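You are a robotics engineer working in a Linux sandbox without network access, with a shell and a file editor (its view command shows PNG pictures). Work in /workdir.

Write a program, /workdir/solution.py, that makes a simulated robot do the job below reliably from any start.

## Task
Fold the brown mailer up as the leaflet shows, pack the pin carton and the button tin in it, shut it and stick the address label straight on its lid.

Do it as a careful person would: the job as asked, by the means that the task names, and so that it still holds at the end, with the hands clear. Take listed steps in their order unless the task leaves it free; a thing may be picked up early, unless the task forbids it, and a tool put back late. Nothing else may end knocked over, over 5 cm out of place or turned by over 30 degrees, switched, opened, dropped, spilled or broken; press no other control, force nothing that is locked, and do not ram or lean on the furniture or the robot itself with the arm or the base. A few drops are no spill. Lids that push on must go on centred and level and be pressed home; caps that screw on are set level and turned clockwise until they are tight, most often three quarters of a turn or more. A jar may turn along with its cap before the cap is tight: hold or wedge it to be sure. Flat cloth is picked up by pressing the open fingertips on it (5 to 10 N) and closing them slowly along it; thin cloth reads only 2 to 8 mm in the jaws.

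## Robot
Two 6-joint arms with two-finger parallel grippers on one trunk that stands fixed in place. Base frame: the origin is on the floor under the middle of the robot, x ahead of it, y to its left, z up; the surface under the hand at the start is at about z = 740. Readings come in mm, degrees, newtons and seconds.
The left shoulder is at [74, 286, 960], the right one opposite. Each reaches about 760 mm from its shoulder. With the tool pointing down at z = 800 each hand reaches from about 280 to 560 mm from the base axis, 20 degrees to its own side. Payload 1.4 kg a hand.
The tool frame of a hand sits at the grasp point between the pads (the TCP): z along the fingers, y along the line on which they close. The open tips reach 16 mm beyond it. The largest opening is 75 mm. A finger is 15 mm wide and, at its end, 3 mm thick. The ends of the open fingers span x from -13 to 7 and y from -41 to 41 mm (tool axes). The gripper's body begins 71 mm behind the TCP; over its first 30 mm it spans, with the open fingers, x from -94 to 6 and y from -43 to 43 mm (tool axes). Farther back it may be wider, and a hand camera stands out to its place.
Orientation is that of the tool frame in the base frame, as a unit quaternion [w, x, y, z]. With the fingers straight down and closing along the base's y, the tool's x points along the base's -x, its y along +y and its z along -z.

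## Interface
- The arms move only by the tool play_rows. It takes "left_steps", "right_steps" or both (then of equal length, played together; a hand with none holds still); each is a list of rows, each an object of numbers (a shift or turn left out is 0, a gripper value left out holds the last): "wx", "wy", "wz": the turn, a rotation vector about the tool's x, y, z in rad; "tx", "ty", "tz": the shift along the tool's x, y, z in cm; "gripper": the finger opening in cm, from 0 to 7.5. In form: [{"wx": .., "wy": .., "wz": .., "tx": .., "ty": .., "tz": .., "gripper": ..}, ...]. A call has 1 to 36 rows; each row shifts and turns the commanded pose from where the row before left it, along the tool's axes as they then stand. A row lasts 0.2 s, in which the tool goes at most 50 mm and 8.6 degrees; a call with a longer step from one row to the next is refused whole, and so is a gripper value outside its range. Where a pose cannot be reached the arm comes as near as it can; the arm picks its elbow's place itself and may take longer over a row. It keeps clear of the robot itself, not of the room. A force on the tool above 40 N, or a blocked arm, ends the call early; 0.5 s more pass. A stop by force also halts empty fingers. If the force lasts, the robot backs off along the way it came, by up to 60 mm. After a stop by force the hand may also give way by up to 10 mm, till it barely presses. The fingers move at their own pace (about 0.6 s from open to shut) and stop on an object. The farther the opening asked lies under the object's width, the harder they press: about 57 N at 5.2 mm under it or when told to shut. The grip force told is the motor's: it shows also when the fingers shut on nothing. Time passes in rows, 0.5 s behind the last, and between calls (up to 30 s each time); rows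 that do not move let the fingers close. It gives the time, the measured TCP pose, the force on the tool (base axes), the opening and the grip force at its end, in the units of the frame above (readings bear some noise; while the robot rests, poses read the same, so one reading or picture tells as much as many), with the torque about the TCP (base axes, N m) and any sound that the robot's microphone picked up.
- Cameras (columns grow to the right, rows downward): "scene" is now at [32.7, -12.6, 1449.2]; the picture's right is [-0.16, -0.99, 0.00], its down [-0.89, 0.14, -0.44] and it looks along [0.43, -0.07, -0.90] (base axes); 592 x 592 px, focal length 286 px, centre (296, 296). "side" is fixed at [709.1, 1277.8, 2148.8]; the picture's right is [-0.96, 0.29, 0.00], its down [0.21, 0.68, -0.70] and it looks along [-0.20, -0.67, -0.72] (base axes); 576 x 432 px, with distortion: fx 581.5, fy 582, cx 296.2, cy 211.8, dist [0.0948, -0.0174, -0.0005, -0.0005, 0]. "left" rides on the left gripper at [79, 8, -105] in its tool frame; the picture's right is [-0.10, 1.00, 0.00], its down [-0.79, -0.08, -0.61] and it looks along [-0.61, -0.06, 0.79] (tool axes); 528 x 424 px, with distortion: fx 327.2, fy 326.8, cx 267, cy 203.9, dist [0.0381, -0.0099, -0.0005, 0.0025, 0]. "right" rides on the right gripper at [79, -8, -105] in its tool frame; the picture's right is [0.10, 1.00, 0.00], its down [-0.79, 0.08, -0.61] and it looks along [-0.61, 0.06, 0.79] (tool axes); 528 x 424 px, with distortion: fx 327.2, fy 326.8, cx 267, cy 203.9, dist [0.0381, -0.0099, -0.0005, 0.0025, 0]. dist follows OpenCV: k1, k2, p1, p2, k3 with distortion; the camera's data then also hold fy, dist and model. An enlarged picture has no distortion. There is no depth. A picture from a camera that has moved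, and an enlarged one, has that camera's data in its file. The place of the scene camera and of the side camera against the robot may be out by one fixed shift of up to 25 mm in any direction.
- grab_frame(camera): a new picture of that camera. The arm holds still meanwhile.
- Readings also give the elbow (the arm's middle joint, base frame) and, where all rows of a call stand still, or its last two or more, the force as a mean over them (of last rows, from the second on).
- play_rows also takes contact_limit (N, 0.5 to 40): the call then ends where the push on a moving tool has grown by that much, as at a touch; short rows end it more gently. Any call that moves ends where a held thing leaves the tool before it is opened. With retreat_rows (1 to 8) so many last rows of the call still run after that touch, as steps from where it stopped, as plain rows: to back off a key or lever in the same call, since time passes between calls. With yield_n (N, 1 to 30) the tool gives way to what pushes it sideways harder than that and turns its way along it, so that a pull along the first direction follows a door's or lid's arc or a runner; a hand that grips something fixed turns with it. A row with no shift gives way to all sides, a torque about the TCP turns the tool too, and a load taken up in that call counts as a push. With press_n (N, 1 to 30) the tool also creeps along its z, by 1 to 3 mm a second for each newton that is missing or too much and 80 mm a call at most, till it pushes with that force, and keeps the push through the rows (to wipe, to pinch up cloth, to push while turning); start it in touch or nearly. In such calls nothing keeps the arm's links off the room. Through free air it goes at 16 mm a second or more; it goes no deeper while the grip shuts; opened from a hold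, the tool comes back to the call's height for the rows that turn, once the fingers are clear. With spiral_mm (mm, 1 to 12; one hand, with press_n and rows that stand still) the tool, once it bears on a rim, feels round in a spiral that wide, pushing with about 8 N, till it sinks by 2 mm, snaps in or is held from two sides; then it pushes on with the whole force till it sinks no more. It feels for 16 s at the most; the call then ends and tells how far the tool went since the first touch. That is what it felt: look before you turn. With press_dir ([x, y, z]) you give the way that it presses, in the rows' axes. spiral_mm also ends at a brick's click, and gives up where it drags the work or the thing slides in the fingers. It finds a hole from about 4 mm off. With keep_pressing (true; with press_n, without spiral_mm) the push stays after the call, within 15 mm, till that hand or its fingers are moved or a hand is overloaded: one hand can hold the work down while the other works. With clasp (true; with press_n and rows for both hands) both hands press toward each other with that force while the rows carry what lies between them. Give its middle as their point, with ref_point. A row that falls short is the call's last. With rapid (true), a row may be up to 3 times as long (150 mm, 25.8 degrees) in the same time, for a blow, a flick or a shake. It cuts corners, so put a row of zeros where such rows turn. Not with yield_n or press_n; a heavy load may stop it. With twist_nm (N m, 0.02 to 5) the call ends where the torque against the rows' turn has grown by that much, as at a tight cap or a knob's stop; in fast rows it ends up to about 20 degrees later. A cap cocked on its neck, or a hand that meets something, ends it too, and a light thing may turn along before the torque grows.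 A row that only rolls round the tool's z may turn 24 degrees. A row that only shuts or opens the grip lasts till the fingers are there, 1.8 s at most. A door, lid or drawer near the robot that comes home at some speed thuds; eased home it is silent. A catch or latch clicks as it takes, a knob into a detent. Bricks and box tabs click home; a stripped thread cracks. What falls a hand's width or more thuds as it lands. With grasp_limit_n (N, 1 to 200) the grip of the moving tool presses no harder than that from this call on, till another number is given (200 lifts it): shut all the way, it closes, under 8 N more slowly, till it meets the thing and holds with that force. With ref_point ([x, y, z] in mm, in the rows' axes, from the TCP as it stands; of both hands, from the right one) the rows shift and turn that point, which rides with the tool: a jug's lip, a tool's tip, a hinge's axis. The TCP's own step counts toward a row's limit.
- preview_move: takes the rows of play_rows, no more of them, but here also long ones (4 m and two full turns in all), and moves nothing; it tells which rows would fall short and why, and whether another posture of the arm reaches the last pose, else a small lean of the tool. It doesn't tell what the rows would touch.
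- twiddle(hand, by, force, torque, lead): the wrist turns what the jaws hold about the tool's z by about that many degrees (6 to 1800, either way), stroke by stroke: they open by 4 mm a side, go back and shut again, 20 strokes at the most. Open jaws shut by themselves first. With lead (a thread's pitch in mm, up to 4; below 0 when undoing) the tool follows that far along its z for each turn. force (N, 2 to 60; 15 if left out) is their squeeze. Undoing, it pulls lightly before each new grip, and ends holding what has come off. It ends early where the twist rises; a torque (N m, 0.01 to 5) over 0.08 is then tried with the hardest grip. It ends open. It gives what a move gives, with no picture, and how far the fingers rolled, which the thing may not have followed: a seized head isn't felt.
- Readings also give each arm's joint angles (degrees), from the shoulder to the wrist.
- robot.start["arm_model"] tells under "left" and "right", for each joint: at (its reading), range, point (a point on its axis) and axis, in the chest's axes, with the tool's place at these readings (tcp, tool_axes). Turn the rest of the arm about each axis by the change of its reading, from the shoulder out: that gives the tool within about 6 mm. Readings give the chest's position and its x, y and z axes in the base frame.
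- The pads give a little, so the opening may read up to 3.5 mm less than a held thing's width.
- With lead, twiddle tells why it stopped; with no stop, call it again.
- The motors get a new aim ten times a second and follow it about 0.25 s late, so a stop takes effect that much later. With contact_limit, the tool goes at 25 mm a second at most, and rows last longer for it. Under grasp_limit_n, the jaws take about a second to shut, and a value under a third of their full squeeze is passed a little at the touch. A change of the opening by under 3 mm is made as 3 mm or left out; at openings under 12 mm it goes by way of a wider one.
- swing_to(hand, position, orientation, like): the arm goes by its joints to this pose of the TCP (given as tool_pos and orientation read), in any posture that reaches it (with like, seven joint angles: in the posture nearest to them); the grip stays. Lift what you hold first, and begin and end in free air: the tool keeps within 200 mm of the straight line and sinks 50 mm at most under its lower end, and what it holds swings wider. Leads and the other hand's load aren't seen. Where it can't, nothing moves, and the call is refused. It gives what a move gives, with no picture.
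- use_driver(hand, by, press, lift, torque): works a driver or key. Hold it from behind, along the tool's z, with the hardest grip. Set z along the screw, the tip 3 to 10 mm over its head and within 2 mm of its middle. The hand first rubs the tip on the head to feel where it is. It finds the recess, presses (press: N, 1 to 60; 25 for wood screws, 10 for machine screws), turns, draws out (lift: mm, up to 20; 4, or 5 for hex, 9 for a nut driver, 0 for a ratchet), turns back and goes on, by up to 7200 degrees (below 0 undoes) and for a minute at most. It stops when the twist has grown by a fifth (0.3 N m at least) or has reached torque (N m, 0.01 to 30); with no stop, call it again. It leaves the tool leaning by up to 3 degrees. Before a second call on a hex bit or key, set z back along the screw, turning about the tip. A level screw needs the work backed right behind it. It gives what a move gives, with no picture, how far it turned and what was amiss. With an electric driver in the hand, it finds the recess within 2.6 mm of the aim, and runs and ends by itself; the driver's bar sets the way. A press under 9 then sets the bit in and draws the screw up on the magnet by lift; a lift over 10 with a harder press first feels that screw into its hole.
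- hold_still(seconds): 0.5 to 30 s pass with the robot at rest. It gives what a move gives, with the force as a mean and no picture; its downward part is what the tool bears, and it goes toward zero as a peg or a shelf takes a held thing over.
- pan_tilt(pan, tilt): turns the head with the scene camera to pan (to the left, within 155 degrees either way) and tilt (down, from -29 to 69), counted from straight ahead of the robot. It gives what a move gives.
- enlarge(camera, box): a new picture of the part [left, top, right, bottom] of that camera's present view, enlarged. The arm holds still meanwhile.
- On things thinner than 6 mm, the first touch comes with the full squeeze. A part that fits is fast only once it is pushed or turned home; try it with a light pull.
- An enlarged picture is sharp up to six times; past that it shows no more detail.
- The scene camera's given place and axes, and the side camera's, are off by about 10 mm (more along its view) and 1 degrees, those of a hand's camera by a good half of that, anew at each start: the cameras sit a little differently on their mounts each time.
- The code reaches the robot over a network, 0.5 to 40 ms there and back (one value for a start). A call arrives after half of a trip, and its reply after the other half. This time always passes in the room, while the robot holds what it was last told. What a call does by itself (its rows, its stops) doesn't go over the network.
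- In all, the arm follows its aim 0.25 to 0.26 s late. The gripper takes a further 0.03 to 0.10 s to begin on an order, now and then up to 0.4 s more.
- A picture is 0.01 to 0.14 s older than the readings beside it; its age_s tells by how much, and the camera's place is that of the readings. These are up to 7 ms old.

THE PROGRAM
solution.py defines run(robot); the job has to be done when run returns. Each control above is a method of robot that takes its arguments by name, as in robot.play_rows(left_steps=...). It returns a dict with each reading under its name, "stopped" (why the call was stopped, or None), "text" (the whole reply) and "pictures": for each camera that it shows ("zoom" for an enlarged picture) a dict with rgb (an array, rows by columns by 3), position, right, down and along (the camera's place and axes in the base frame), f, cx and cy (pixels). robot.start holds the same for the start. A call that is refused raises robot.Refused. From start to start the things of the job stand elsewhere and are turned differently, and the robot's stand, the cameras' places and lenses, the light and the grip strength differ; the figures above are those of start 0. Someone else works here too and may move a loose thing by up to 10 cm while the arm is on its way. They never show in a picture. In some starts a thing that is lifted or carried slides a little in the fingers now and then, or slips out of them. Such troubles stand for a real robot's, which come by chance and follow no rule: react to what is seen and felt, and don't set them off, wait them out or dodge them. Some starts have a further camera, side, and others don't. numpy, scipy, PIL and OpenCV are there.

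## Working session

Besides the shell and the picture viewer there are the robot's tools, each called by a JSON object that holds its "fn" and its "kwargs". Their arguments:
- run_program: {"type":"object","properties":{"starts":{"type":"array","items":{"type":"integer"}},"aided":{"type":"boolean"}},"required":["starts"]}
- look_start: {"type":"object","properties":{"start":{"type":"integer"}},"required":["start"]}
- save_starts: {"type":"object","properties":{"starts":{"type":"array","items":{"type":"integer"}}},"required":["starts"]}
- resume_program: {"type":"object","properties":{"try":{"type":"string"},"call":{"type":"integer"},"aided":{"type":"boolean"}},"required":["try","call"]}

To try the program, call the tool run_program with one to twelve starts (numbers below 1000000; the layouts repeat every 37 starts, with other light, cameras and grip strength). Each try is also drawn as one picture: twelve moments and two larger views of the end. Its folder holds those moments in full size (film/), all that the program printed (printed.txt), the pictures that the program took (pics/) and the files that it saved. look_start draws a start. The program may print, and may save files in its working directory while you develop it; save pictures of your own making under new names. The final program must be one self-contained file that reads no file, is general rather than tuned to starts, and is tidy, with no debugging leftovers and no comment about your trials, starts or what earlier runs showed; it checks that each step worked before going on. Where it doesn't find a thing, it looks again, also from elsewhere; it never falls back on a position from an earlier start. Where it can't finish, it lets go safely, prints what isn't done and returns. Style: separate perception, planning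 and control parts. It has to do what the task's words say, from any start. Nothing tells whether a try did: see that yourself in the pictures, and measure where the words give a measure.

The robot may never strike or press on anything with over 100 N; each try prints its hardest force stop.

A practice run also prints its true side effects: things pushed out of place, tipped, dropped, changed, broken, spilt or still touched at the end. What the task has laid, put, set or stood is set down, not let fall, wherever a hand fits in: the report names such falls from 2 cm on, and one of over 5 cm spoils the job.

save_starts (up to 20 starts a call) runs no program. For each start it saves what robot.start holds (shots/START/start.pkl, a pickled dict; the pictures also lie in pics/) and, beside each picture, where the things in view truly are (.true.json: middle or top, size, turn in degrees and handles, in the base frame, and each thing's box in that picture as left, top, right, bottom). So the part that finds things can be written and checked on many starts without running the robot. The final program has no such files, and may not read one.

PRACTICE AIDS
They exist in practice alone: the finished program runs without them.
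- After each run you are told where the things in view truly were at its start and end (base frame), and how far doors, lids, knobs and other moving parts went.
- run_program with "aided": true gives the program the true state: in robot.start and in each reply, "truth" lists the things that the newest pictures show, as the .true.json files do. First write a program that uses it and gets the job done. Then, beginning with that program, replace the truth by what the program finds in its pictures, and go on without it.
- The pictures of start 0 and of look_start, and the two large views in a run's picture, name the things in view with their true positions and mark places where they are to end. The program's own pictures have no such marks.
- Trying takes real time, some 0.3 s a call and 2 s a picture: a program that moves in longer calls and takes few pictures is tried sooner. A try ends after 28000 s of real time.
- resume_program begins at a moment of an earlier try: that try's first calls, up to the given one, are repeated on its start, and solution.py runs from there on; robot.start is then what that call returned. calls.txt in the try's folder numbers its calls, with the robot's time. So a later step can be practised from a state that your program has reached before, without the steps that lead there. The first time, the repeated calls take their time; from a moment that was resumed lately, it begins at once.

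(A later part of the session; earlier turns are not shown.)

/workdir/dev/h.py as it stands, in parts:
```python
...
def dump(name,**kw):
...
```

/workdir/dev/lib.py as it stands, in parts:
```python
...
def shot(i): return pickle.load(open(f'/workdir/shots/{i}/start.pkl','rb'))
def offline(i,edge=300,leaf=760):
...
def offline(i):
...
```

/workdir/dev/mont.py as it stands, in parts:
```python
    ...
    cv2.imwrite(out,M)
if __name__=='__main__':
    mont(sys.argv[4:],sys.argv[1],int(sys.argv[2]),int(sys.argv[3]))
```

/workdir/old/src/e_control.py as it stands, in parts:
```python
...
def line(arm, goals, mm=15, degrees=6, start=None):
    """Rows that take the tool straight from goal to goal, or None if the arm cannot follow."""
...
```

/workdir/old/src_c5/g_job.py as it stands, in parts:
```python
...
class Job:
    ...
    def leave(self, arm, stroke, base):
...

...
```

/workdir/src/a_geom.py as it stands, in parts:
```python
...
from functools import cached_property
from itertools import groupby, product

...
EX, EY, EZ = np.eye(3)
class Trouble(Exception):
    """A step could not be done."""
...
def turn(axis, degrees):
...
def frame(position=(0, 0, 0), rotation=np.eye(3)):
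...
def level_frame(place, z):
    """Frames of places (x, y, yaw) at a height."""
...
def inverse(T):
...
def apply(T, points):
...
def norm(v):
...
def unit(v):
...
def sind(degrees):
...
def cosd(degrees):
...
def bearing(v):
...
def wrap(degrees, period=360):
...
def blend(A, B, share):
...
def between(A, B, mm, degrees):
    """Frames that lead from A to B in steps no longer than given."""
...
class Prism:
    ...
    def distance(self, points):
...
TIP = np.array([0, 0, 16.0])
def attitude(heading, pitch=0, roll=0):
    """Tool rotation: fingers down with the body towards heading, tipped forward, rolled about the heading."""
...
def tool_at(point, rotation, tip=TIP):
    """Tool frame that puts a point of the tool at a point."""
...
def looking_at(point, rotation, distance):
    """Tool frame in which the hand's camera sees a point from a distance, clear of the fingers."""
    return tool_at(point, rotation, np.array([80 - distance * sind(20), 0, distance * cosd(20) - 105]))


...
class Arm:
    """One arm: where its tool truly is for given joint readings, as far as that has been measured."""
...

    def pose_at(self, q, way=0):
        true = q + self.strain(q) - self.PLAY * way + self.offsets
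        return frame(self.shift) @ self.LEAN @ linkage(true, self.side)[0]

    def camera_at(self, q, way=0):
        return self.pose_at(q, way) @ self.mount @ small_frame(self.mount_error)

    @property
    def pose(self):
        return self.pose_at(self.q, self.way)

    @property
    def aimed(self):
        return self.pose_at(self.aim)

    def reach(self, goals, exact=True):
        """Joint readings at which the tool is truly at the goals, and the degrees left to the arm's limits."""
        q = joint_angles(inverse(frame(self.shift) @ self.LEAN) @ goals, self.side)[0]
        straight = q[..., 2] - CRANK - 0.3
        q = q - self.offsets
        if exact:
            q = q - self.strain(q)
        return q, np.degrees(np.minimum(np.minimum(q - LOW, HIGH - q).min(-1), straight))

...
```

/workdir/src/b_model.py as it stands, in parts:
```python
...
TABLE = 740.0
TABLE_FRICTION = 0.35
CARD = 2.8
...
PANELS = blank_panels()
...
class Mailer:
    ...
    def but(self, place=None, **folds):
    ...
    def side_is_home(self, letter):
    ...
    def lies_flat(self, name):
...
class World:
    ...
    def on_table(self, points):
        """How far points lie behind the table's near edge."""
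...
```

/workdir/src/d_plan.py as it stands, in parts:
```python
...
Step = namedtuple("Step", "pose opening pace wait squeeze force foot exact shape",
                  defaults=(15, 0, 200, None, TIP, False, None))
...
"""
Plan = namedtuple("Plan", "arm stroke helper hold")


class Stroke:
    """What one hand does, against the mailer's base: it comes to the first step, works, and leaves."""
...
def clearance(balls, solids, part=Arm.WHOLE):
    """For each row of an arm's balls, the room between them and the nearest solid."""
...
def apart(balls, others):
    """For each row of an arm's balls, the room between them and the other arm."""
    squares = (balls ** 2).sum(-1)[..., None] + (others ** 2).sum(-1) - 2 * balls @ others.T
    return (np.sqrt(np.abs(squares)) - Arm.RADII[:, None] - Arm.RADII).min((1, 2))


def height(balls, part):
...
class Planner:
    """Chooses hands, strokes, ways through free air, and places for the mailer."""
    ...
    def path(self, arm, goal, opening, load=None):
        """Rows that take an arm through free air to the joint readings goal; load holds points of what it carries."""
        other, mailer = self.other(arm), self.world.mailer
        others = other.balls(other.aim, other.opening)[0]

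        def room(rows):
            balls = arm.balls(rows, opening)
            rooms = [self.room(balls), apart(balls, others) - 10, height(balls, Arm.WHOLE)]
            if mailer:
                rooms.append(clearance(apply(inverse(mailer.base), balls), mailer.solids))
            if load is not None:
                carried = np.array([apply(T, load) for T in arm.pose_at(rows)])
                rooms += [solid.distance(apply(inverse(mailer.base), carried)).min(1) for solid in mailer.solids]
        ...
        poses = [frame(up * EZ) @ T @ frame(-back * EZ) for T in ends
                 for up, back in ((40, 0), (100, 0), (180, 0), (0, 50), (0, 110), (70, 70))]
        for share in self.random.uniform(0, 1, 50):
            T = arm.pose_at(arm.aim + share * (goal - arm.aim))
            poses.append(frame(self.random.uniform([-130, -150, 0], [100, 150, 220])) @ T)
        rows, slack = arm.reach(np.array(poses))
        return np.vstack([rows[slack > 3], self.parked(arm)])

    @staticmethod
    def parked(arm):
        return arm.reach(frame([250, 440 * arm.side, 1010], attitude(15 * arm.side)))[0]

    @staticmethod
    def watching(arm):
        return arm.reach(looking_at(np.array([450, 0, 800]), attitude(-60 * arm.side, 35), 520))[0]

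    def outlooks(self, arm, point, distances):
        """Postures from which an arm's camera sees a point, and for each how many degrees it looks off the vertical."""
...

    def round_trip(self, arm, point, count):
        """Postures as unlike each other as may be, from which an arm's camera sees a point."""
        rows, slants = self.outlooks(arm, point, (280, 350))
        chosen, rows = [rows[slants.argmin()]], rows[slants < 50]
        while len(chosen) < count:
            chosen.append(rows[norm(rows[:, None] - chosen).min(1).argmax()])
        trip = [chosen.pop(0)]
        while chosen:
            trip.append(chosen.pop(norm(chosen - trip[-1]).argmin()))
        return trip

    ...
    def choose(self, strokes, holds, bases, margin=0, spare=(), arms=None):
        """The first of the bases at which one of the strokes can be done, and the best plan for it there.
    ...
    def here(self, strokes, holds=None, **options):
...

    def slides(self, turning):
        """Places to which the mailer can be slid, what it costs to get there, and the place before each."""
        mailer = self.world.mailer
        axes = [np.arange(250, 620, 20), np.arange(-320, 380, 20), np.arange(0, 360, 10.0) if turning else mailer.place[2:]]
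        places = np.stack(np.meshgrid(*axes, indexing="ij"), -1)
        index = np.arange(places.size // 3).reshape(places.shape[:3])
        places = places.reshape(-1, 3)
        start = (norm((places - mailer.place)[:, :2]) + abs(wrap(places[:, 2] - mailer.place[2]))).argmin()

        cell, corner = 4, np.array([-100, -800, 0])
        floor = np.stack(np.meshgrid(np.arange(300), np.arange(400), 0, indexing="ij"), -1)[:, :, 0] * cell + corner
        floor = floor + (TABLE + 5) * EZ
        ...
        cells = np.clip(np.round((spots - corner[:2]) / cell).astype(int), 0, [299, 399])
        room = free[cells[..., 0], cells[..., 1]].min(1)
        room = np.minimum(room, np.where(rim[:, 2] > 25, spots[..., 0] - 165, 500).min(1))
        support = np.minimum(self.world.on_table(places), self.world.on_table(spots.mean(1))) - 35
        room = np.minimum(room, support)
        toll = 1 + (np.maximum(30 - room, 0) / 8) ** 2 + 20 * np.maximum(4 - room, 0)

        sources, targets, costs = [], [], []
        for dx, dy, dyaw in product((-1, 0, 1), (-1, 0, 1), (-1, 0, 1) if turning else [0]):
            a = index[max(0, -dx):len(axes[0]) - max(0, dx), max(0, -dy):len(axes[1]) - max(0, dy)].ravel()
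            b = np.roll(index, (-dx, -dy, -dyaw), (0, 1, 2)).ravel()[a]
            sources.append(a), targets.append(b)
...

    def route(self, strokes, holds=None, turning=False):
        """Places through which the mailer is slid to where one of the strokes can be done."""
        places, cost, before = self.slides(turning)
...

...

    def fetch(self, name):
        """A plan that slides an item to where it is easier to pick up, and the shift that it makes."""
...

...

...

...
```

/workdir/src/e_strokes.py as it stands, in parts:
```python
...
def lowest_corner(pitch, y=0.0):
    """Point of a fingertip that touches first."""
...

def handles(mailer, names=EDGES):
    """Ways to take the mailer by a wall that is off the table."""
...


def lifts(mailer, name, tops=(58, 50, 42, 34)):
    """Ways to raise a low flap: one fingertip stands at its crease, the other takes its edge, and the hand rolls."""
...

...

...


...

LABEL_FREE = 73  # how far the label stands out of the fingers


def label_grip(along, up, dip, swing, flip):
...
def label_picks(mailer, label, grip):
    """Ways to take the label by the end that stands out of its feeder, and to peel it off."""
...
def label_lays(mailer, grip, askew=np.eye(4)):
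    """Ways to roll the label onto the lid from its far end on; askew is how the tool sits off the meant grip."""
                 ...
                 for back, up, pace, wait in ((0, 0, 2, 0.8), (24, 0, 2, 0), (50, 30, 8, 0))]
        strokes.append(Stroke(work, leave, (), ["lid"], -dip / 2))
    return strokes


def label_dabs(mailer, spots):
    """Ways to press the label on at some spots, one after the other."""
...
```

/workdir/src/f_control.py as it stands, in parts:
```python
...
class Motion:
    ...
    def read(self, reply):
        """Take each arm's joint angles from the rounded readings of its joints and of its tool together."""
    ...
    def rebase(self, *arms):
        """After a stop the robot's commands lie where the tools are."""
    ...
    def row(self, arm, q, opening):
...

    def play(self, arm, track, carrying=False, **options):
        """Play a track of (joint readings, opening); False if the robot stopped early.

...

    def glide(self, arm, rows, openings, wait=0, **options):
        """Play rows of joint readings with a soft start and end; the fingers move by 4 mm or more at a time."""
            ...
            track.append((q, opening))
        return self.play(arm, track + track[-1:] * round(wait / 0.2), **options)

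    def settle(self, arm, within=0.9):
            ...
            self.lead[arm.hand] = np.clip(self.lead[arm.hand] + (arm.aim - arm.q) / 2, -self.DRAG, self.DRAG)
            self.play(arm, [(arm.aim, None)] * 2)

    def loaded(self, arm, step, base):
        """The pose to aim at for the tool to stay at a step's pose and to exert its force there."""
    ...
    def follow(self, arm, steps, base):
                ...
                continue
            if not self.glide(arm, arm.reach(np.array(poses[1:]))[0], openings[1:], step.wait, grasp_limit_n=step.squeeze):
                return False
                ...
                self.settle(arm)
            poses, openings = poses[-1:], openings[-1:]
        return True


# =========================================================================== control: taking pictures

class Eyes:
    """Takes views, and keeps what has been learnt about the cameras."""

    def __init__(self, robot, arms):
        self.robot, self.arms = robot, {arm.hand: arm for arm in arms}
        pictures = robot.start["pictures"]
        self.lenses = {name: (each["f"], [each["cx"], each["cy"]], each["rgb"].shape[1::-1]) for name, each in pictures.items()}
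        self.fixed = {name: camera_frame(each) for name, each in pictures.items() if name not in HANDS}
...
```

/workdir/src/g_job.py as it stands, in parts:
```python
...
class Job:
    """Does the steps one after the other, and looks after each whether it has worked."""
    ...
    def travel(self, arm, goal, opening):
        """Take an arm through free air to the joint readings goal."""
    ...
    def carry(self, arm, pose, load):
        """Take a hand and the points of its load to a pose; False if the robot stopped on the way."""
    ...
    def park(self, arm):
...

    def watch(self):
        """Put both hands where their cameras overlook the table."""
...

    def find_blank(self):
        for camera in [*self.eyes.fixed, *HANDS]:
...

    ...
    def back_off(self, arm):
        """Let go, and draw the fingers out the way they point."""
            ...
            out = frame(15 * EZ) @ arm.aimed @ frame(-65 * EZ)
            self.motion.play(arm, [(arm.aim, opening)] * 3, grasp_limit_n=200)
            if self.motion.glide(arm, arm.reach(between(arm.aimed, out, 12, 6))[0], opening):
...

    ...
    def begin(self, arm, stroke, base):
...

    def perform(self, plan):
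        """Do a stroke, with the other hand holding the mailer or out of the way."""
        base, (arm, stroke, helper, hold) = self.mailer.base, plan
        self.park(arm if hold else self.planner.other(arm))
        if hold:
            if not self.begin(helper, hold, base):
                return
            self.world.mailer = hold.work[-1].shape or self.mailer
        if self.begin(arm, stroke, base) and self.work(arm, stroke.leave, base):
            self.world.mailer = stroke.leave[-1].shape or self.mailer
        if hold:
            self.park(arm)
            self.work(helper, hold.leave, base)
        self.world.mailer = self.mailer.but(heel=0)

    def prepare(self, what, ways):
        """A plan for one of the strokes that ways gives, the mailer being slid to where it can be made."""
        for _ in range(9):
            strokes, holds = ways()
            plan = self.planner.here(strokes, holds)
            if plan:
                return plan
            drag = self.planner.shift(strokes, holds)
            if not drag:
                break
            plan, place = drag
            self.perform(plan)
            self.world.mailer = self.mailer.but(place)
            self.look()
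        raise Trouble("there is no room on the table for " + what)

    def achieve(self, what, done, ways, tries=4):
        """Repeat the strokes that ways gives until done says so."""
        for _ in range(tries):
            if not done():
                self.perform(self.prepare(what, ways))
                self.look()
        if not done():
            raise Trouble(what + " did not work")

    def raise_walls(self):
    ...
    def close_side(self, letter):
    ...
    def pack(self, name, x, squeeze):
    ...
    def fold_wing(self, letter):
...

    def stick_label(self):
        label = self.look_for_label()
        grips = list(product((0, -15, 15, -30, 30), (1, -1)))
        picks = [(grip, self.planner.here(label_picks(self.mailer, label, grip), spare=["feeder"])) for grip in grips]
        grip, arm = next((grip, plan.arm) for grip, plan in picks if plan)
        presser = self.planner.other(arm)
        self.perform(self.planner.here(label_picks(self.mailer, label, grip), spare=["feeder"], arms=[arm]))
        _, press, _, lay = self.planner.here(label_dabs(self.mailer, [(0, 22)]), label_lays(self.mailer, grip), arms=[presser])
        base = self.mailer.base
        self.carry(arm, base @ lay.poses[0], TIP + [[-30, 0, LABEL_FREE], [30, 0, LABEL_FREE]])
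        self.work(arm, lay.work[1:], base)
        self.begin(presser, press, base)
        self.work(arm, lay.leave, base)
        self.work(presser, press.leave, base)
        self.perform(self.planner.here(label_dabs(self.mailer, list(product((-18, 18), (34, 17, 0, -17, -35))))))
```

{"fn": "run_program", "kwargs": {"starts": [28], "aided": true}}

```text
start 28: the program ran to its end; ended at 294 s after 138 calls; force stops 5, the hardest at 46 N; side effects: none; picture: runs/100_start28/film.png
truly, at the start (base frame, mm): brown mailer middle [403.0, -1.0, 741.0], turned -98.0 degrees; pin carton middle [676.0, 223.0, 748.0], turned -140.0 degrees; brown mailer inside top [406.0, -2.0, 743.0], turned -98.0 degrees; button tin middle [388.0, 336.0, 748.0], turned 18.0 degrees; address label middle [608.0, -337.0, 815.0], turned -78.0 degrees; brown mailer right front ear middle [307.0, -103.0, 741.0], turned to -0.0 degrees (shut 90.0, open 0.0); brown mailer left front ear middle [337.0, 122.0, 741.0], turned to -0.0 degrees (shut 90.0, open 0.0); brown mailer right outer wall middle [386.0, -123.0, 741.0], turned to -0.0 degrees (shut 90.0, open 0.0); brown mailer left wall top middle [423.0, 152.0, 741.0], turned to 0.0 degrees (shut 90.0, open 0.0); brown mailer left inner wall middle [427.0, 184.0, 741.0], turned to 0.0 degrees (shut 90.0, open 0.0); brown mailer left outer wall middle [419.0, 120.0, 741.0], turned to -0.0 degrees (shut 90.0, open 0.0); brown mailer right wall top middle [382.0, -155.0, 741.0], turned to 0.0 degrees (shut 90.0, open 0.0); brown mailer front wall middle [321.0, 10.0, 741.0], turned to -0.0 degrees (shut 90.0, open 0.0); brown mailer right inner wall middle [378.0, -186.0, 741.0], turned to 0.0 degrees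 (shut 90.0, open 0.0); brown mailer right back ear middle [468.0, -125.0, 741.0], turned to 0.0 degrees (shut 90.0, open 0.0); brown mailer left back ear middle [498.0, 101.0, 741.0], turned to 0.0 degrees (shut 90.0, open 0.0)
truly, at the end (base frame, mm): brown mailer middle [479.0, 1.0, 742.0], turned -106.0 degrees; pin carton middle [676.0, 223.0, 748.0], turned -140.0 degrees; brown mailer inside top [483.0, 0.0, 743.0], turned -106.0 degrees; button tin middle [388.0, 336.0, 748.0], turned 18.0 degrees; address label middle [608.0, -337.0, 815.0], turned -78.0 degrees; brown mailer right outer wall middle [445.0, -116.0, 742.0], turned to -0.0 degrees (shut 90.0, open 0.0); brown mailer right wall top middle [435.0, -147.0, 742.0], turned to 0.2 degrees (shut 90.0, open 0.0); brown mailer right inner wall middle [426.0, -178.0, 742.0], turned to 0.0 degrees (shut 90.0, open 0.0); brown mailer right front ear middle [369.0, -85.0, 742.0], turned to 0.0 degrees (shut 90.0, open 0.0); brown mailer right back ear middle [525.0, -131.0, 742.0], turned to 0.0 degrees (shut 90.0, open 0.0); brown mailer front wall middle [400.0, 25.0, 742.0], turned to 0.1 degrees (shut 90.0, open 0.0); brown mailer back wall middle [559.0, -22.0, 742.0], turned to -0.0 degrees (shut 90.0, open 0.0); brown mailer right lid wing middle [608.0, -144.0, 742.0], turned to 0.0 degrees (shut 90.0, open 0.0); brown mailer lid middle [637.0, -45.0, 742.0], turned to 0.0 degrees (shut 90.0, open 0.0); brown mailer left outer wall middle [514.0, 119.0, 742.0], turned to 0.0 degrees (shut 90.0, open 0.0); brown mailer left front ear middle [433.0, 133.0, 742.0], turned to 0.0 degrees (shut 90.0, open 0.0)
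truly, parts that move: brown mailer right front ear turns from 90 (shut) to 0 (open) degrees: -0 at the start, -0.1 to -0 on the way, 0 at the end; brown mailer left front ear turns from 90 (shut) to 0 (open) degrees: -0 at the start, -0 to -0 on the way, 0 at the end; brown mailer right outer wall turns from 90 (shut) to 0 (open) degrees: -0 at the start, -0 to -0 on the way, -0 at the end; brown mailer left wall top turns from 90 (shut) to 0 (open) degrees: 0 at the start, 0 to 0 on the way, 0 at the end; brown mailer left inner wall turns from 90 (shut) to 0 (open) degrees: 0 at the start, 0 to 0 on the way, 0 at the end; brown mailer left outer wall turns from 90 (shut) to 0 (open) degrees: -0 at the start, -0 to -0 on the way, 0 at the end; brown mailer right wall top turns from 90 (shut) to 0 (open) degrees: 0 at the start, 0 to 0.2 on the way, 0.2 at the end; brown mailer front wall turns from 90 (shut) to 0 (open) degrees: -0 at the start, -0 to 0.1 on the way, 0.1 at the end
0 12 10 0 75 [40, 0, 0] hand [41.8  0. ] 0 card [36.1 -0.3] 1.0 [-10.  -1.  13.]
0 12 10 0 75 [0, 0, 25] hand [-2.7  9.4] 22 card [ 1.2 -1.4] 2.0 [ 1.  5. 17.]
-12 12 10 0 75 [-40, 0, 0] hand [-40.9  -2.6] 0 card [-35.3  -1.3] -3.0 [ 7. -1. 10.]
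no -12
-30 12 10 0 75 [40, 0, 0] hand [40.8 -0.1] 0 card [37.3  1.3] 3.0 [-10.  -0.  18.]
-30 12 10 0 75 [0, 0, 25] hand [ 9.1 -0.6] 23 card [2.9 6.6] 7.0 [-1. -1. 14.]
22 12 10 0 75 [-40, 0, 0] hand [-40.4  -0.7] 0 card [-29.1  -1.1] -1.0 [ 7. -0. 12.]
22 12 10 0 75 [0, 0, -25] hand [-4.4 -9.5] -24 card [-1.6  1.3] -5.0 [ 3. -3. 19.]
40 12 10 0 75 [40, 0, 0] hand [42.5  0.9] 0 card [35.3  2.8] 2.0 [-10.  -0.  17.]
40 12 10 0 75 [0, 0, 25] hand [  4.4 -10.6] 25 card [2.1 3.9] 1.0 [-4. -7. 20.]
8 12 25 0 75 [-40, 0, 0] hand [-40.7  -0.3] 0 card [-32.3  -0.9] -2.0 [ 8.  0. 14.]
8 12 25 0 75 [0, 0, -25] hand [1.5 2.4] -23 card [ 0.  -1.5] -9.0 [-1. -1. 14.]
8 12 3 0 75 [40, 0, 0] hand [40.6  0.1] 0 card [39.  0.] 0.0 [-8. -1. 14.]
8 12 3 0 75 [0, 0, 25] hand [-0.3 -8.4] 23 card [-1.8  0.2] 2.0 [ 0. -3. 10.]
   ! 99 ['stopped in row 2 (right hand): the force on the tool passed its limit at 42 N (the readings are from after the stop); the commanded pose is now the measured one']
   ! 100 ['stopped in row 12 (right hand): the force on the tool passed its limit at 46 N (the readings are from after the stop); the commanded pose is now the measured one']
8 12 10 12 75 [-40, 0, 0] hand [-1.4  0.9] 0 card [-8.1 -1.6] -1.0 [-0.  0. 18.]
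   ! 107 ['stopped in row 3 (right hand): the force on the tool passed its limit at 45 N (the readings are from after the stop); the commanded pose is now the measured one']
   ! 108 ['stopped in row 8 (right hand): the force on the tool passed its limit at 46 N (the readings are from after the stop); the commanded pose is now the measured one']
   ! 109 ['stopped in row 10 (right hand): the force on the tool passed its limit at 42 N (the readings are from after the stop); the commanded pose is now the measured one']
8 12 10 12 75 [0, 0, -25] hand [-0.9 -0.2] 0 card [0. 0.] 0.0 [-3. -1. 18.]
8 12 10 0 0 [40, 0, 0] hand [44.5  1.1] 0 card [48.5 -0.6] 5.0 [-8. -2.  9.]
8 12 10 0 0 [0, 0, 25] hand [-0.8  0.3] 25 card [0. 0.] 0.0 [ 4.  2. 14.]
8 25 10 0 75 [-40, 0, 0] hand [-41.3   0.6] 0 card [-36.1   1.2] -1.0 [12.  1. 24.]
8 25 10 0 75 [0, 0, -25] hand [2.6 3.4] -20 card [ 1.2 -3.2] -9.0 [ 1.  2. 25.]
real 289 cpu 2
```

```bash
cd /workdir && head -8 runs/100_start28/printed.txt
```

```text
0 12 10 0 75 [40, 0, 0] hand [41.8  0. ] 0 card [36.1 -0.3] 1.0 [-10.  -1.  13.]
0 12 10 0 75 [0, 0, 25] hand [-2.7  9.4] 22 card [ 1.2 -1.4] 2.0 [ 1.  5. 17.]
-12 12 10 0 75 [-40, 0, 0] hand [-40.9  -2.6] 0 card [-35.3  -1.3] -3.0 [ 7. -1. 10.]
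no -12
-30 12 10 0 75 [40, 0, 0] hand [40.8 -0.1] 0 card [37.3  1.3] 3.0 [-10.  -0.  18.]
-30 12 10 0 75 [0, 0, 25] hand [ 9.1 -0.6] 23 card [2.9 6.6] 7.0 [-1. -1. 14.]
22 12 10 0 75 [-40, 0, 0] hand [-40.4  -0.7] 0 card [-29.1  -1.1] -1.0 [ 7. -0. 12.]
22 12 10 0 75 [0, 0, -25] hand [-4.4 -9.5] -24 card [-1.6  1.3] -5.0 [ 3. -3. 19.]
```

```bash
cd /workdir && python3 - <<'E'
def edit(p,*pairs):
    s=open(p).read()
    for x in pairs:
        if len(x)==2:
            assert x[0] in s,(p,x[0]); s=s.replace(*x)
        else:
            a=s.index(x[0]); b=s.index(x[1],a) if x[1] else len(s); s=s[:a]+x[2]+s[b:]
    open(p,'w').write(s)
open('dev/ed.py','w').write('''def edit(p,*pairs):
    import glob
    p=p if '/' in p else glob.glob('/workdir/src/'+p+'*')[0]
    s=open(p).read()
    for x in pairs:
        if len(x)==2:
            assert x[0] in s,(p,x[0]); s=s.replace(*x)
        else:
            a=s.index(x[0]); b=s.index(x[1],a) if x[1] else len(s); s=s[:a]+x[2]+s[b:]
    open(p,'w').write(s)
''')
edit('src/a_geom.py',("80 - distance * sind(20), 0, distance * cosd(20) - 105","80 - distance * sind(23), 0, distance * cosd(23) - 105"),
('''    def reach(self, goals''','''    @property
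    def standing(self):
        return self.balls(self.aim, self.opening)[0]

    def reach(self, goals'''))
edit('src/d_plan.py',
("squares = (balls ** 2).sum(-1)[..., None] + (others ** 2).sum(-1) - 2 * balls @ others.T","squares = (balls ** 2).sum(-1)[..., None] + (others ** 2).sum(-1)[..., None, :] - 2 * balls @ others.swapaxes(-1, -2)"),
('''        other, mailer = self.other(arm), self.world.mailer
        others = other.balls(other.aim, other.opening)[0]
''','''        others, mailer = self.other(arm).standing, self.world.mailer
'''),
('    @staticmethod\n    def watching','    def round_trip','''    def outlooks(self, arm, point, attitudes, distances):
        """Those postures in free air from which an arm's camera sees a point, and the way from the point to the camera."""
        poses = np.array([looking_at(point, R, distance) for R in attitudes for distance in distances])
        rows, slack = arm.reach(poses)
        balls, mailer = arm.balls(rows, 75), self.world.mailer
        room = np.minimum(self.room(balls), height(balls, Arm.WHOLE) - 70)
        if mailer:
            room = np.minimum(room, clearance(apply(inverse(mailer.base), balls), mailer.solids))
        free = (slack > 5) & (room > 35)
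        if not free.any():
            raise Trouble(f"the {arm.hand} camera cannot be brought to look")
        return rows[free], (poses[free] @ arm.mount)[:, :3, 3] - point

    def vantage(self, arm, aside=0):
        """The posture in which an arm's camera overlooks the mailer from the arm's own side."""
        corners = self.world.mailer.corners if self.world.mailer else np.array([[450, 0, TABLE]])
        middle = (corners.min(0) + corners.max(0)) / 2 - np.ptp(corners[:, 2]) / 8 * EZ
        attitudes = [attitude(-arm.side * heading, pitch) for heading in range(0, 111, 10) for pitch in range(5, 46, 5)]
        rows, ways = self.outlooks(arm, middle, attitudes, (360, 410, 460, 510))
        return rows[norm(ways - turn(EZ, -arm.side * (65 + aside)) @ [-330, 0, 350]).argmin()]

    def close_looks(self, arm, point, distances):
        """Postures from which an arm's camera sees a point, and for each how many degrees it looks off the vertical."""
        attitudes = [attitude(bearing(point - arm.shoulder) + heading, pitch, roll)
                     for heading, pitch, roll in product(range(-100, 101, 20), range(-36, 37, 12), range(-30, 31, 15))]
        rows, ways = self.outlooks(arm, point, attitudes, distances)
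        return rows, np.degrees(np.arccos(unit(ways)[:, 2]))

'''),
("self.outlooks(arm, point, (280, 350))","self.close_looks(arm, point, (280, 380))"),("slants < 50","slants < 56"),
('    def route(self','    def fetch(self','''    def route(self, strokes, holds=None, **options):
        """Places through which the mailer is slid to where one of the strokes can be done."""
        places, cost, before = self.slides()
        cost = cost + 2 * np.hypot(norm(places[:, :2] - self.HANDY[:2]), 6 * wrap(places[:, 2] - self.HANDY[2]))
        order = np.argsort(cost)[:min(3000, np.isfinite(cost).sum())]
        for margin, first in product((12, 4), range(0, len(order), 200)):
            chunk = order[first:first + 200]
            found, _ = self.choose(strokes, holds, level_frame(places[chunk], TABLE + CARD / 2), margin, **options)
            if found is not None:
                nodes = [chunk[found]]
                while before[nodes[-1]] >= 0:
                    nodes.append(before[nodes[-1]])
                route = np.vstack([self.world.mailer.place, places[nodes[-2::-1] or nodes]])
                route[:, 2] = np.unwrap(route[:, 2], period=360)
                route[1:-1] = (route[:-2] + 2 * route[1:-1] + route[2:]) / 4
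                return route
        return None

    def leads(self, arm, bases):
        """Ways in which a hand's shut fingertips can stay on a spot of the mailer while that goes through some frames."""
        mailer, leads, back = self.world.mailer, [], np.linalg.inv(bases)[:, None]
        for spot, aside, pitch in product(firm_spots(mailer), (-45, 0, 45), (14, 32)):
            points = bases[:, :3] @ np.r_[spot, 1]
            poses = tool_at(points, attitude(bearing(points - arm.shoulder) + aside, pitch), lowest_corner(pitch))
            good = self.world.on_table(points) > 20
            for above in (frame(9 * EZ) @ poses, hovering(poses)):
                rows, slack = arm.reach(above, exact=False)
                balls = arm.balls(rows, 0)
                against = (back[..., :3, :3] @ balls[..., None])[..., 0] + back[..., :3, 3]
                good &= (slack > 6) & (self.room(balls) > 10) & (clearance(against, mailer.solids) > 5)
            count = np.r_[good, False].argmin()
            if count > 1:
                leads.append(Lead(arm, spot, poses[:count], arm.balls(arm.reach(poses[:count])[0], 0)))
        return leads

    def drag(self, route):
        """How both hands slide the mailer as far as they can along a route, as a stroke for each, and where that ends."""
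        def worth(pair, count):
            return count + min(norm(pair[0].spot - pair[1].spot), 300) / 80

        bases, best, score = level_frame(route, TABLE + CARD / 2), None, 0
        pairs = [(pair, min(len(lead.poses) for lead in pair)) for pair in product(*(self.leads(arm, bases) for arm in self.arms))
                 if norm(pair[0].spot - pair[1].spot) > 115]
        for pair, most in sorted(pairs, key=lambda each: -worth(*each)):
            if worth(pair, most) + 0.5 <= score:
                break
            room = apart(pair[0].balls[:most], pair[1].balls[:most])
            count = np.r_[room > 35, False].argmin()
            if count > 1 and worth(pair, count) + min(room[:count].min() / 200, 0.5) > score:
                best, score = (pair, count), worth(pair, count) + min(room[:count].min() / 200, 0.5)
        if best is None:
            raise Trouble("the mailer cannot be slid")
        pair, count = best
        return {lead.arm: dragging(inverse(bases[0]) @ lead.poses[:count]) for lead in pair}, route[count - 1]

'''),
("def slides(self, turning):","def slides(self):"),(" if turning else mailer.place[2:]",""),("product((-1, 0, 1), (-1, 0, 1), (-1, 0, 1) if turning else [0])","product((-1, 0, 1), repeat=3)"),
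('''Plan = namedtuple("Plan", "arm stroke helper hold")
''','''Plan = namedtuple("Plan", "arm stroke helper hold")
Lead = namedtuple("Lead", "arm spot poses balls")
'''))
edit('src/b_model.py',("TABLE_FRICTION = 0.35","TABLE_FRICTION = 0.5"))
edit('src/e_strokes.py',('def handles(','def lifts(','''def firm_spots(mailer):
    """Points of the mailer that can be pressed on."""
    flat = [solid for name, solid in zip(PANELS, mailer.solids) if mailer.lies_flat(name)]
    spots = []
    for letter, side in (("L", -1), ("R", 1)):
        if mailer.side_is_home(letter):
            spots += [np.array([89.5 * side, y, 60]) for y in (-18, 0)]
            continue
        for x, y in ((62, 0), (122, 0), (182, 0), (115, -80), (115, 80), (45, -80), (45, 100), (100, 170), (40, 235)):
            if min(solid.distance(np.array([x * side, y, 0])) for solid in flat) < 2:
                spots.append(np.array([x * side, y, 1.0]))
    return spots


def hovering(poses):
    return frame(25 * EZ) @ poses @ frame(-50 * EZ)


def dragging(poses, force=11):
    """The stroke of one of two hands that slide the mailer; all but the last two steps of its leave are the slide."""
    def at(pose, pull=0):
        return Step(pose, 0, 5, force=force * (TABLE_FRICTION * pull - EZ), foot=lowest_corner(90))
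    pulls = unit(np.gradient(poses[:, :3] @ np.r_[TIP, 1], axis=0))
    work = [Step(hovering(poses[0]), 0), Step(frame(8 * EZ) @ poses[0], 0, 25), Step(poses[0], 0, 5), at(poses[0])]
    slide = [at(pose, pull) for pose, pull in zip(poses, pulls)] + [at(poses[-1])]
    return Stroke(work, slide + [Step(frame(6 * EZ) @ poses[-1], 0, 8), Step(hovering(poses[-1]), 0, 25)])


'''))
edit('src/f_control.py',('    def play(self','    def glide(self','''    def play(self, tracks, carrying=False, **options):
        """Play for one or both arms a track of (joint readings, opening); False if the robot stopped early.

        Card that gives way between the fingers ends a call as a lost load does, so the tracks are then taken up again.
        """
        done, count = 0, max(map(len, tracks.values()))
        while done < count:
            size = int(np.ceil((count - done) / np.ceil((count - done) / 36)))
            rows = {arm.hand + "_steps": [self.row(arm, *row) for row in track[done:done + size]] for arm, track in tracks.items()}
            self.read(self.robot.play_rows(**rows, **options))
            text = self.reply["text"]
            self.clicks += sum(line.count("click") for line in text.splitlines() if line.startswith("heard"))
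            if self.reply["stopped"]:
                held = {arm: [(arm.aim, None)] * 2 for arm in self.arms if arm not in tracks}
                emptied = re.search(r"row (\\d+).*held thing left", text)
                self.rebase(*self.arms)
                if carrying or not (emptied and held and self.play(held, carrying=True)):
                    return False
                size = int(emptied[1])
            elif "now the measured" in text or "out of reach" in text:
                self.rebase(*tracks)
                return False
            done += size
        return True

'''),
("self.play(arm, track + track[-1:] * round(wait / 0.2), **options)","self.play({arm: track + track[-1:] * round(wait / 0.2)}, **options)"),
("self.play(arm, [(arm.aim, None)] * 2)","self.play({arm: [(arm.aim, None)] * 2})"),
('''            poses, openings = poses[-1:], openings[-1:]
        return True
''','''            poses, openings = poses[-1:], openings[-1:]
        return True

    def follow_together(self, courses, base):
        """Take both hands through their steps, keeping time with each other."""
        poses = {arm: [arm.aimed] for arm in courses}
        for steps in zip(*courses.values()):
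            goals = {arm: self.loaded(arm, step, base) for arm, step in zip(courses, steps)}
            count = max(len(between(poses[arm][-1], goal, steps[0].pace, 6)) for arm, goal in goals.items())
            for arm, goal in goals.items():
                poses[arm] += list(blend(poses[arm][-1], goal, np.arange(1, count + 1) / count))
        return self.play({arm: [(q, None) for q in arm.reach(np.array(each))[0]] for arm, each in poses.items()})
'''))
edit('src/g_job.py',("self.motion.play(arm, [(arm.aim, opening)] * 3, grasp_limit_n=200)","self.motion.play({arm: [(arm.aim, opening)] * 3}, grasp_limit_n=200)"),
('    def watch(self','    def find_blank','''    def make_way(self, arm, poses):
        """Park the other arm if it stands where an arm is to go."""
        other = self.planner.other(arm)
        if apart(arm.balls(arm.reach(poses)[0], 75), other.standing).min() < 50:
            self.park(other)

    def watch(self, aside=0):
        """Put both hands where their cameras overlook the mailer."""
        goals = {arm: self.planner.vantage(arm, aside) for arm in self.arms}
        for arm in sorted(goals, key=lambda arm: -apart(arm.balls(goals[arm], 75), self.planner.other(arm).standing)[0]):
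            self.make_way(arm, arm.pose_at(goals[arm]))
            self.travel(arm, goals[arm], 75)

'''),
('    def perform(self','    def achieve(self','''    def perform(self, plan):
        """Do a stroke, with the other hand holding the mailer or out of the way; False if the robot stopped early."""
        base, (arm, stroke, helper, hold) = self.mailer.base, plan
        self.make_way(helper or arm, base @ (hold or stroke).poses)
        if hold:
            if not self.begin(helper, hold, base):
                return False
            self.world.mailer = hold.work[-1].shape or self.mailer
        done = self.begin(arm, stroke, base) and self.work(arm, stroke.leave, base)
        if done:
            self.world.mailer = stroke.leave[-1].shape or self.mailer
        if hold:
            self.make_way(helper, base @ hold.poses)
            self.work(helper, hold.leave, base)
        self.world.mailer = self.mailer.but(heel=0)
        return done

    def slide(self, route):
        """Slide the mailer along a route, as far as the hands can go."""
        base, (strokes, place) = self.mailer.base, self.planner.drag(route)
        self.make_way(self.arms[0], base @ strokes[self.arms[0]].poses[:3])
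        pressing = list(takewhile(lambda arm: self.begin(arm, strokes[arm], base), self.arms))
        done = len(pressing) == 2 and self.motion.follow_together({arm: strokes[arm].leave[:-2] for arm in pressing}, base)
        for arm in pressing:
            if done:
                self.work(arm, strokes[arm].leave[-2:], base)
                self.world.mailer = self.mailer.but(place)
            else:
                self.back_off(arm)
        self.look()

    def prepare(self, what, ways, **options):
        """A plan for one of the strokes that ways gives, the mailer being slid to where it can be made."""
        for _ in range(6):
            strokes, holds = ways()
            plan = self.planner.here(strokes, holds, **options)
            if plan:
                return plan
            route = self.planner.route(strokes, holds, **options)
            if route is None:
                break
            self.slide(route)
        raise Trouble("there is no room on the table for " + what)

    def lay_out(self):
        """Turn the flat mailer so that its front is towards the robot."""
        for _ in range(6):
            route = self.planner.route(lifts(self.mailer, "front", [58]))
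            if route is None or norm((route[-1] - route[0]) * [1, 1, 4]) < 50:
                return
            self.slide(route)

'''),
('    def stick_label',None,'''    def stick_label(self):
        def picks(arm):
            plans = {grip: self.planner.here(label_picks(self.mailer, label, grip), spare=["feeder"], arms=[arm]) for grip in LABEL_GRIPS}
            return {grip: plan for grip, plan in plans.items() if plan}

        def ways():
            lays.update({lay: grip for grip in grips for lay in label_lays(self.mailer, grip)})
            return label_dabs(self.mailer, [(0, 22)]), list(lays)
        label, lays = self.look_for_label(), {}
        arm = max(self.arms, key=lambda arm: len(picks(arm)))
        grips, presser = picks(arm), self.planner.other(arm)
        if not grips:
            raise Trouble("the label is out of reach")
        _, press, _, lay = self.prepare("sticking the label on", ways, arms=[presser])
        self.perform(picks(arm)[lays[lay]])
        base = self.mailer.base
        self.make_way(arm, base @ lay.poses)
        self.carry(arm, base @ lay.poses[0], TIP + [[-30, 0, LABEL_FREE], [30, 0, LABEL_FREE]])
        self.work(arm, lay.work[1:], base)
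        self.begin(presser, press, base)
        self.work(arm, lay.leave, base)
        self.work(presser, press.leave, base)
        self.perform(self.planner.here(label_dabs(self.mailer, list(product((-18, 18), (34, 17, 0, -17, -35))))))
'''))
edit('src/a_geom.py',("import groupby, product","import product, takewhile"))
edit('src/e_strokes.py',('''out of the fingers
''','''out of the fingers
LABEL_GRIPS = list(product((0, -15, 15, -30, 30, -45, 45), (1, -1)))  # degrees off the label's length, and which finger is on top
'''),('["lid"], -dip / 2))','["lid"], -dip / 2 - abs(grip[0]) / 2))'))
E
cat > dev/off.py <<'E'
exec(open('/workdir/dev/lib.py').read())
class Fake:
    def __init__(s,st): s.start=st
class FM(Motion):
    rows=0
    def play(s,tracks,carrying=False,**o):
        for a,t in tracks.items():
            a.aim=np.array(t[-1][0]); a.q=a.aim.copy()
            if t[-1][1] is not None: a.opening=s.asked[a.hand]=t[-1][1]
            if o.get('grasp_limit_n') in (6,12) and a.opening==0: a.opening=51
        s.rows+=len(t)+3; return True
class Off(Job):
    def __init__(s,i):
        Job.__init__(s,Fake(shot(i))); s.motion.__class__=FM; s.world,_=offline(i); s.planner=Planner(s.world,s.arms); s.out=[]; s.ms=[]
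    def look(s): s.watch()
    def look_for(s,n): s.watch()
    def look_for_label(s): return s.world.label
    def look_at_load(s,a,n,g): return g
    def slide(s,r):
        Job.slide(s,r); p=s.mailer.place; s.out.append(f'({p[0]:.0f},{p[1]:.0f},{wrap(p[2]):.0f})')
    def perform(s,plan):
        r=Job.perform(s,plan); s.out.append(plan.arm.hand[0]); m=s.mailer
        if plan.hold and 'front' in plan.hold.touches: s.world.mailer=m.but(front=min(m['front'],90))
        return r
def go(i):
    j=Off(i); t=time.process_time()
    try:
        for n,f in (('',j.lay_out),('W',j.raise_walls),('E',j.turn_ears),('S',lambda:[j.close_side(c) for c in 'RL']),('P',lambda:[j.pack('button tin',34,12),j.pack('pin carton',-32,6)]),
                ('Wi',lambda:[j.fold_wing(c) for c in 'RL']),('T',j.shut_lid),('L',j.stick_label)):
            j.out.append(' '+n+':'); f()
    except Exception as e:
        j.out.append(' FAIL '+repr(e)); pickle.dump((j.mailer.place,j.mailer.folds),open(f'/tmp/fail{i}.pkl','wb'))
        if not isinstance(e,Trouble): import traceback; traceback.print_exc()
    print(i,''.join(j.out),f'sim {j.motion.rows*.2:.0f} cpu {time.process_time()-t:.0f}',flush=True)
if __name__=='__main__':
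    from multiprocessing import Pool
    Pool(2).map(go,[int(a) for a in sys.argv[1:]] or range(37),1)
E
export OMP_NUM_THREADS=1 OPENBLAS_NUM_THREADS=1; timeout 560 python3 dev/off.py 0 1 2 3 8 13
```

```text
0  :(390,-160,-60) W:lllr E:rrll S:(430,0,-90)rrll P:rl Wi:rrll T:llrl L:rl sim 1181 cpu 52
1  :(365,-5,-60) W:lll(450,20,-90)l E:(390,40,-90)rrll S:rrll P:ll Wi:rrll T: FAIL Trouble('the mailer cannot be slid') sim 915 cpu 57
2  :(410,140,-120) W:rr(410,140,-60)ll E:(410,160,-80)rrll S:(510,60,-62)(550,0,-80)r FAIL Trouble('the mailer cannot be slid') sim 542 cpu 50
3  :(390,-40,-110) W:rrr(450,-40,-90)r E:rrll S:rrll P:ll Wi:rrll T:llrr L:rl sim 1150 cpu 59
13  :(350,120,-110) W:rr(290,60,-90)l(370,60,-110)l E:(330,40,-110)r(330,40,-100)rll S:(305,-40,-100) FAIL Trouble('the mailer cannot be slid') sim 513 cpu 67
8  :(370,-20,-70) W:lll(450,-20,-90)r E:rrll S:(450,-20,-80)rrll P:lll Wi:(430,0,-90)rrll T:llrl L: FAIL Trouble('there is no room on the table for sticking the label on') sim 1122 cpu 303
```

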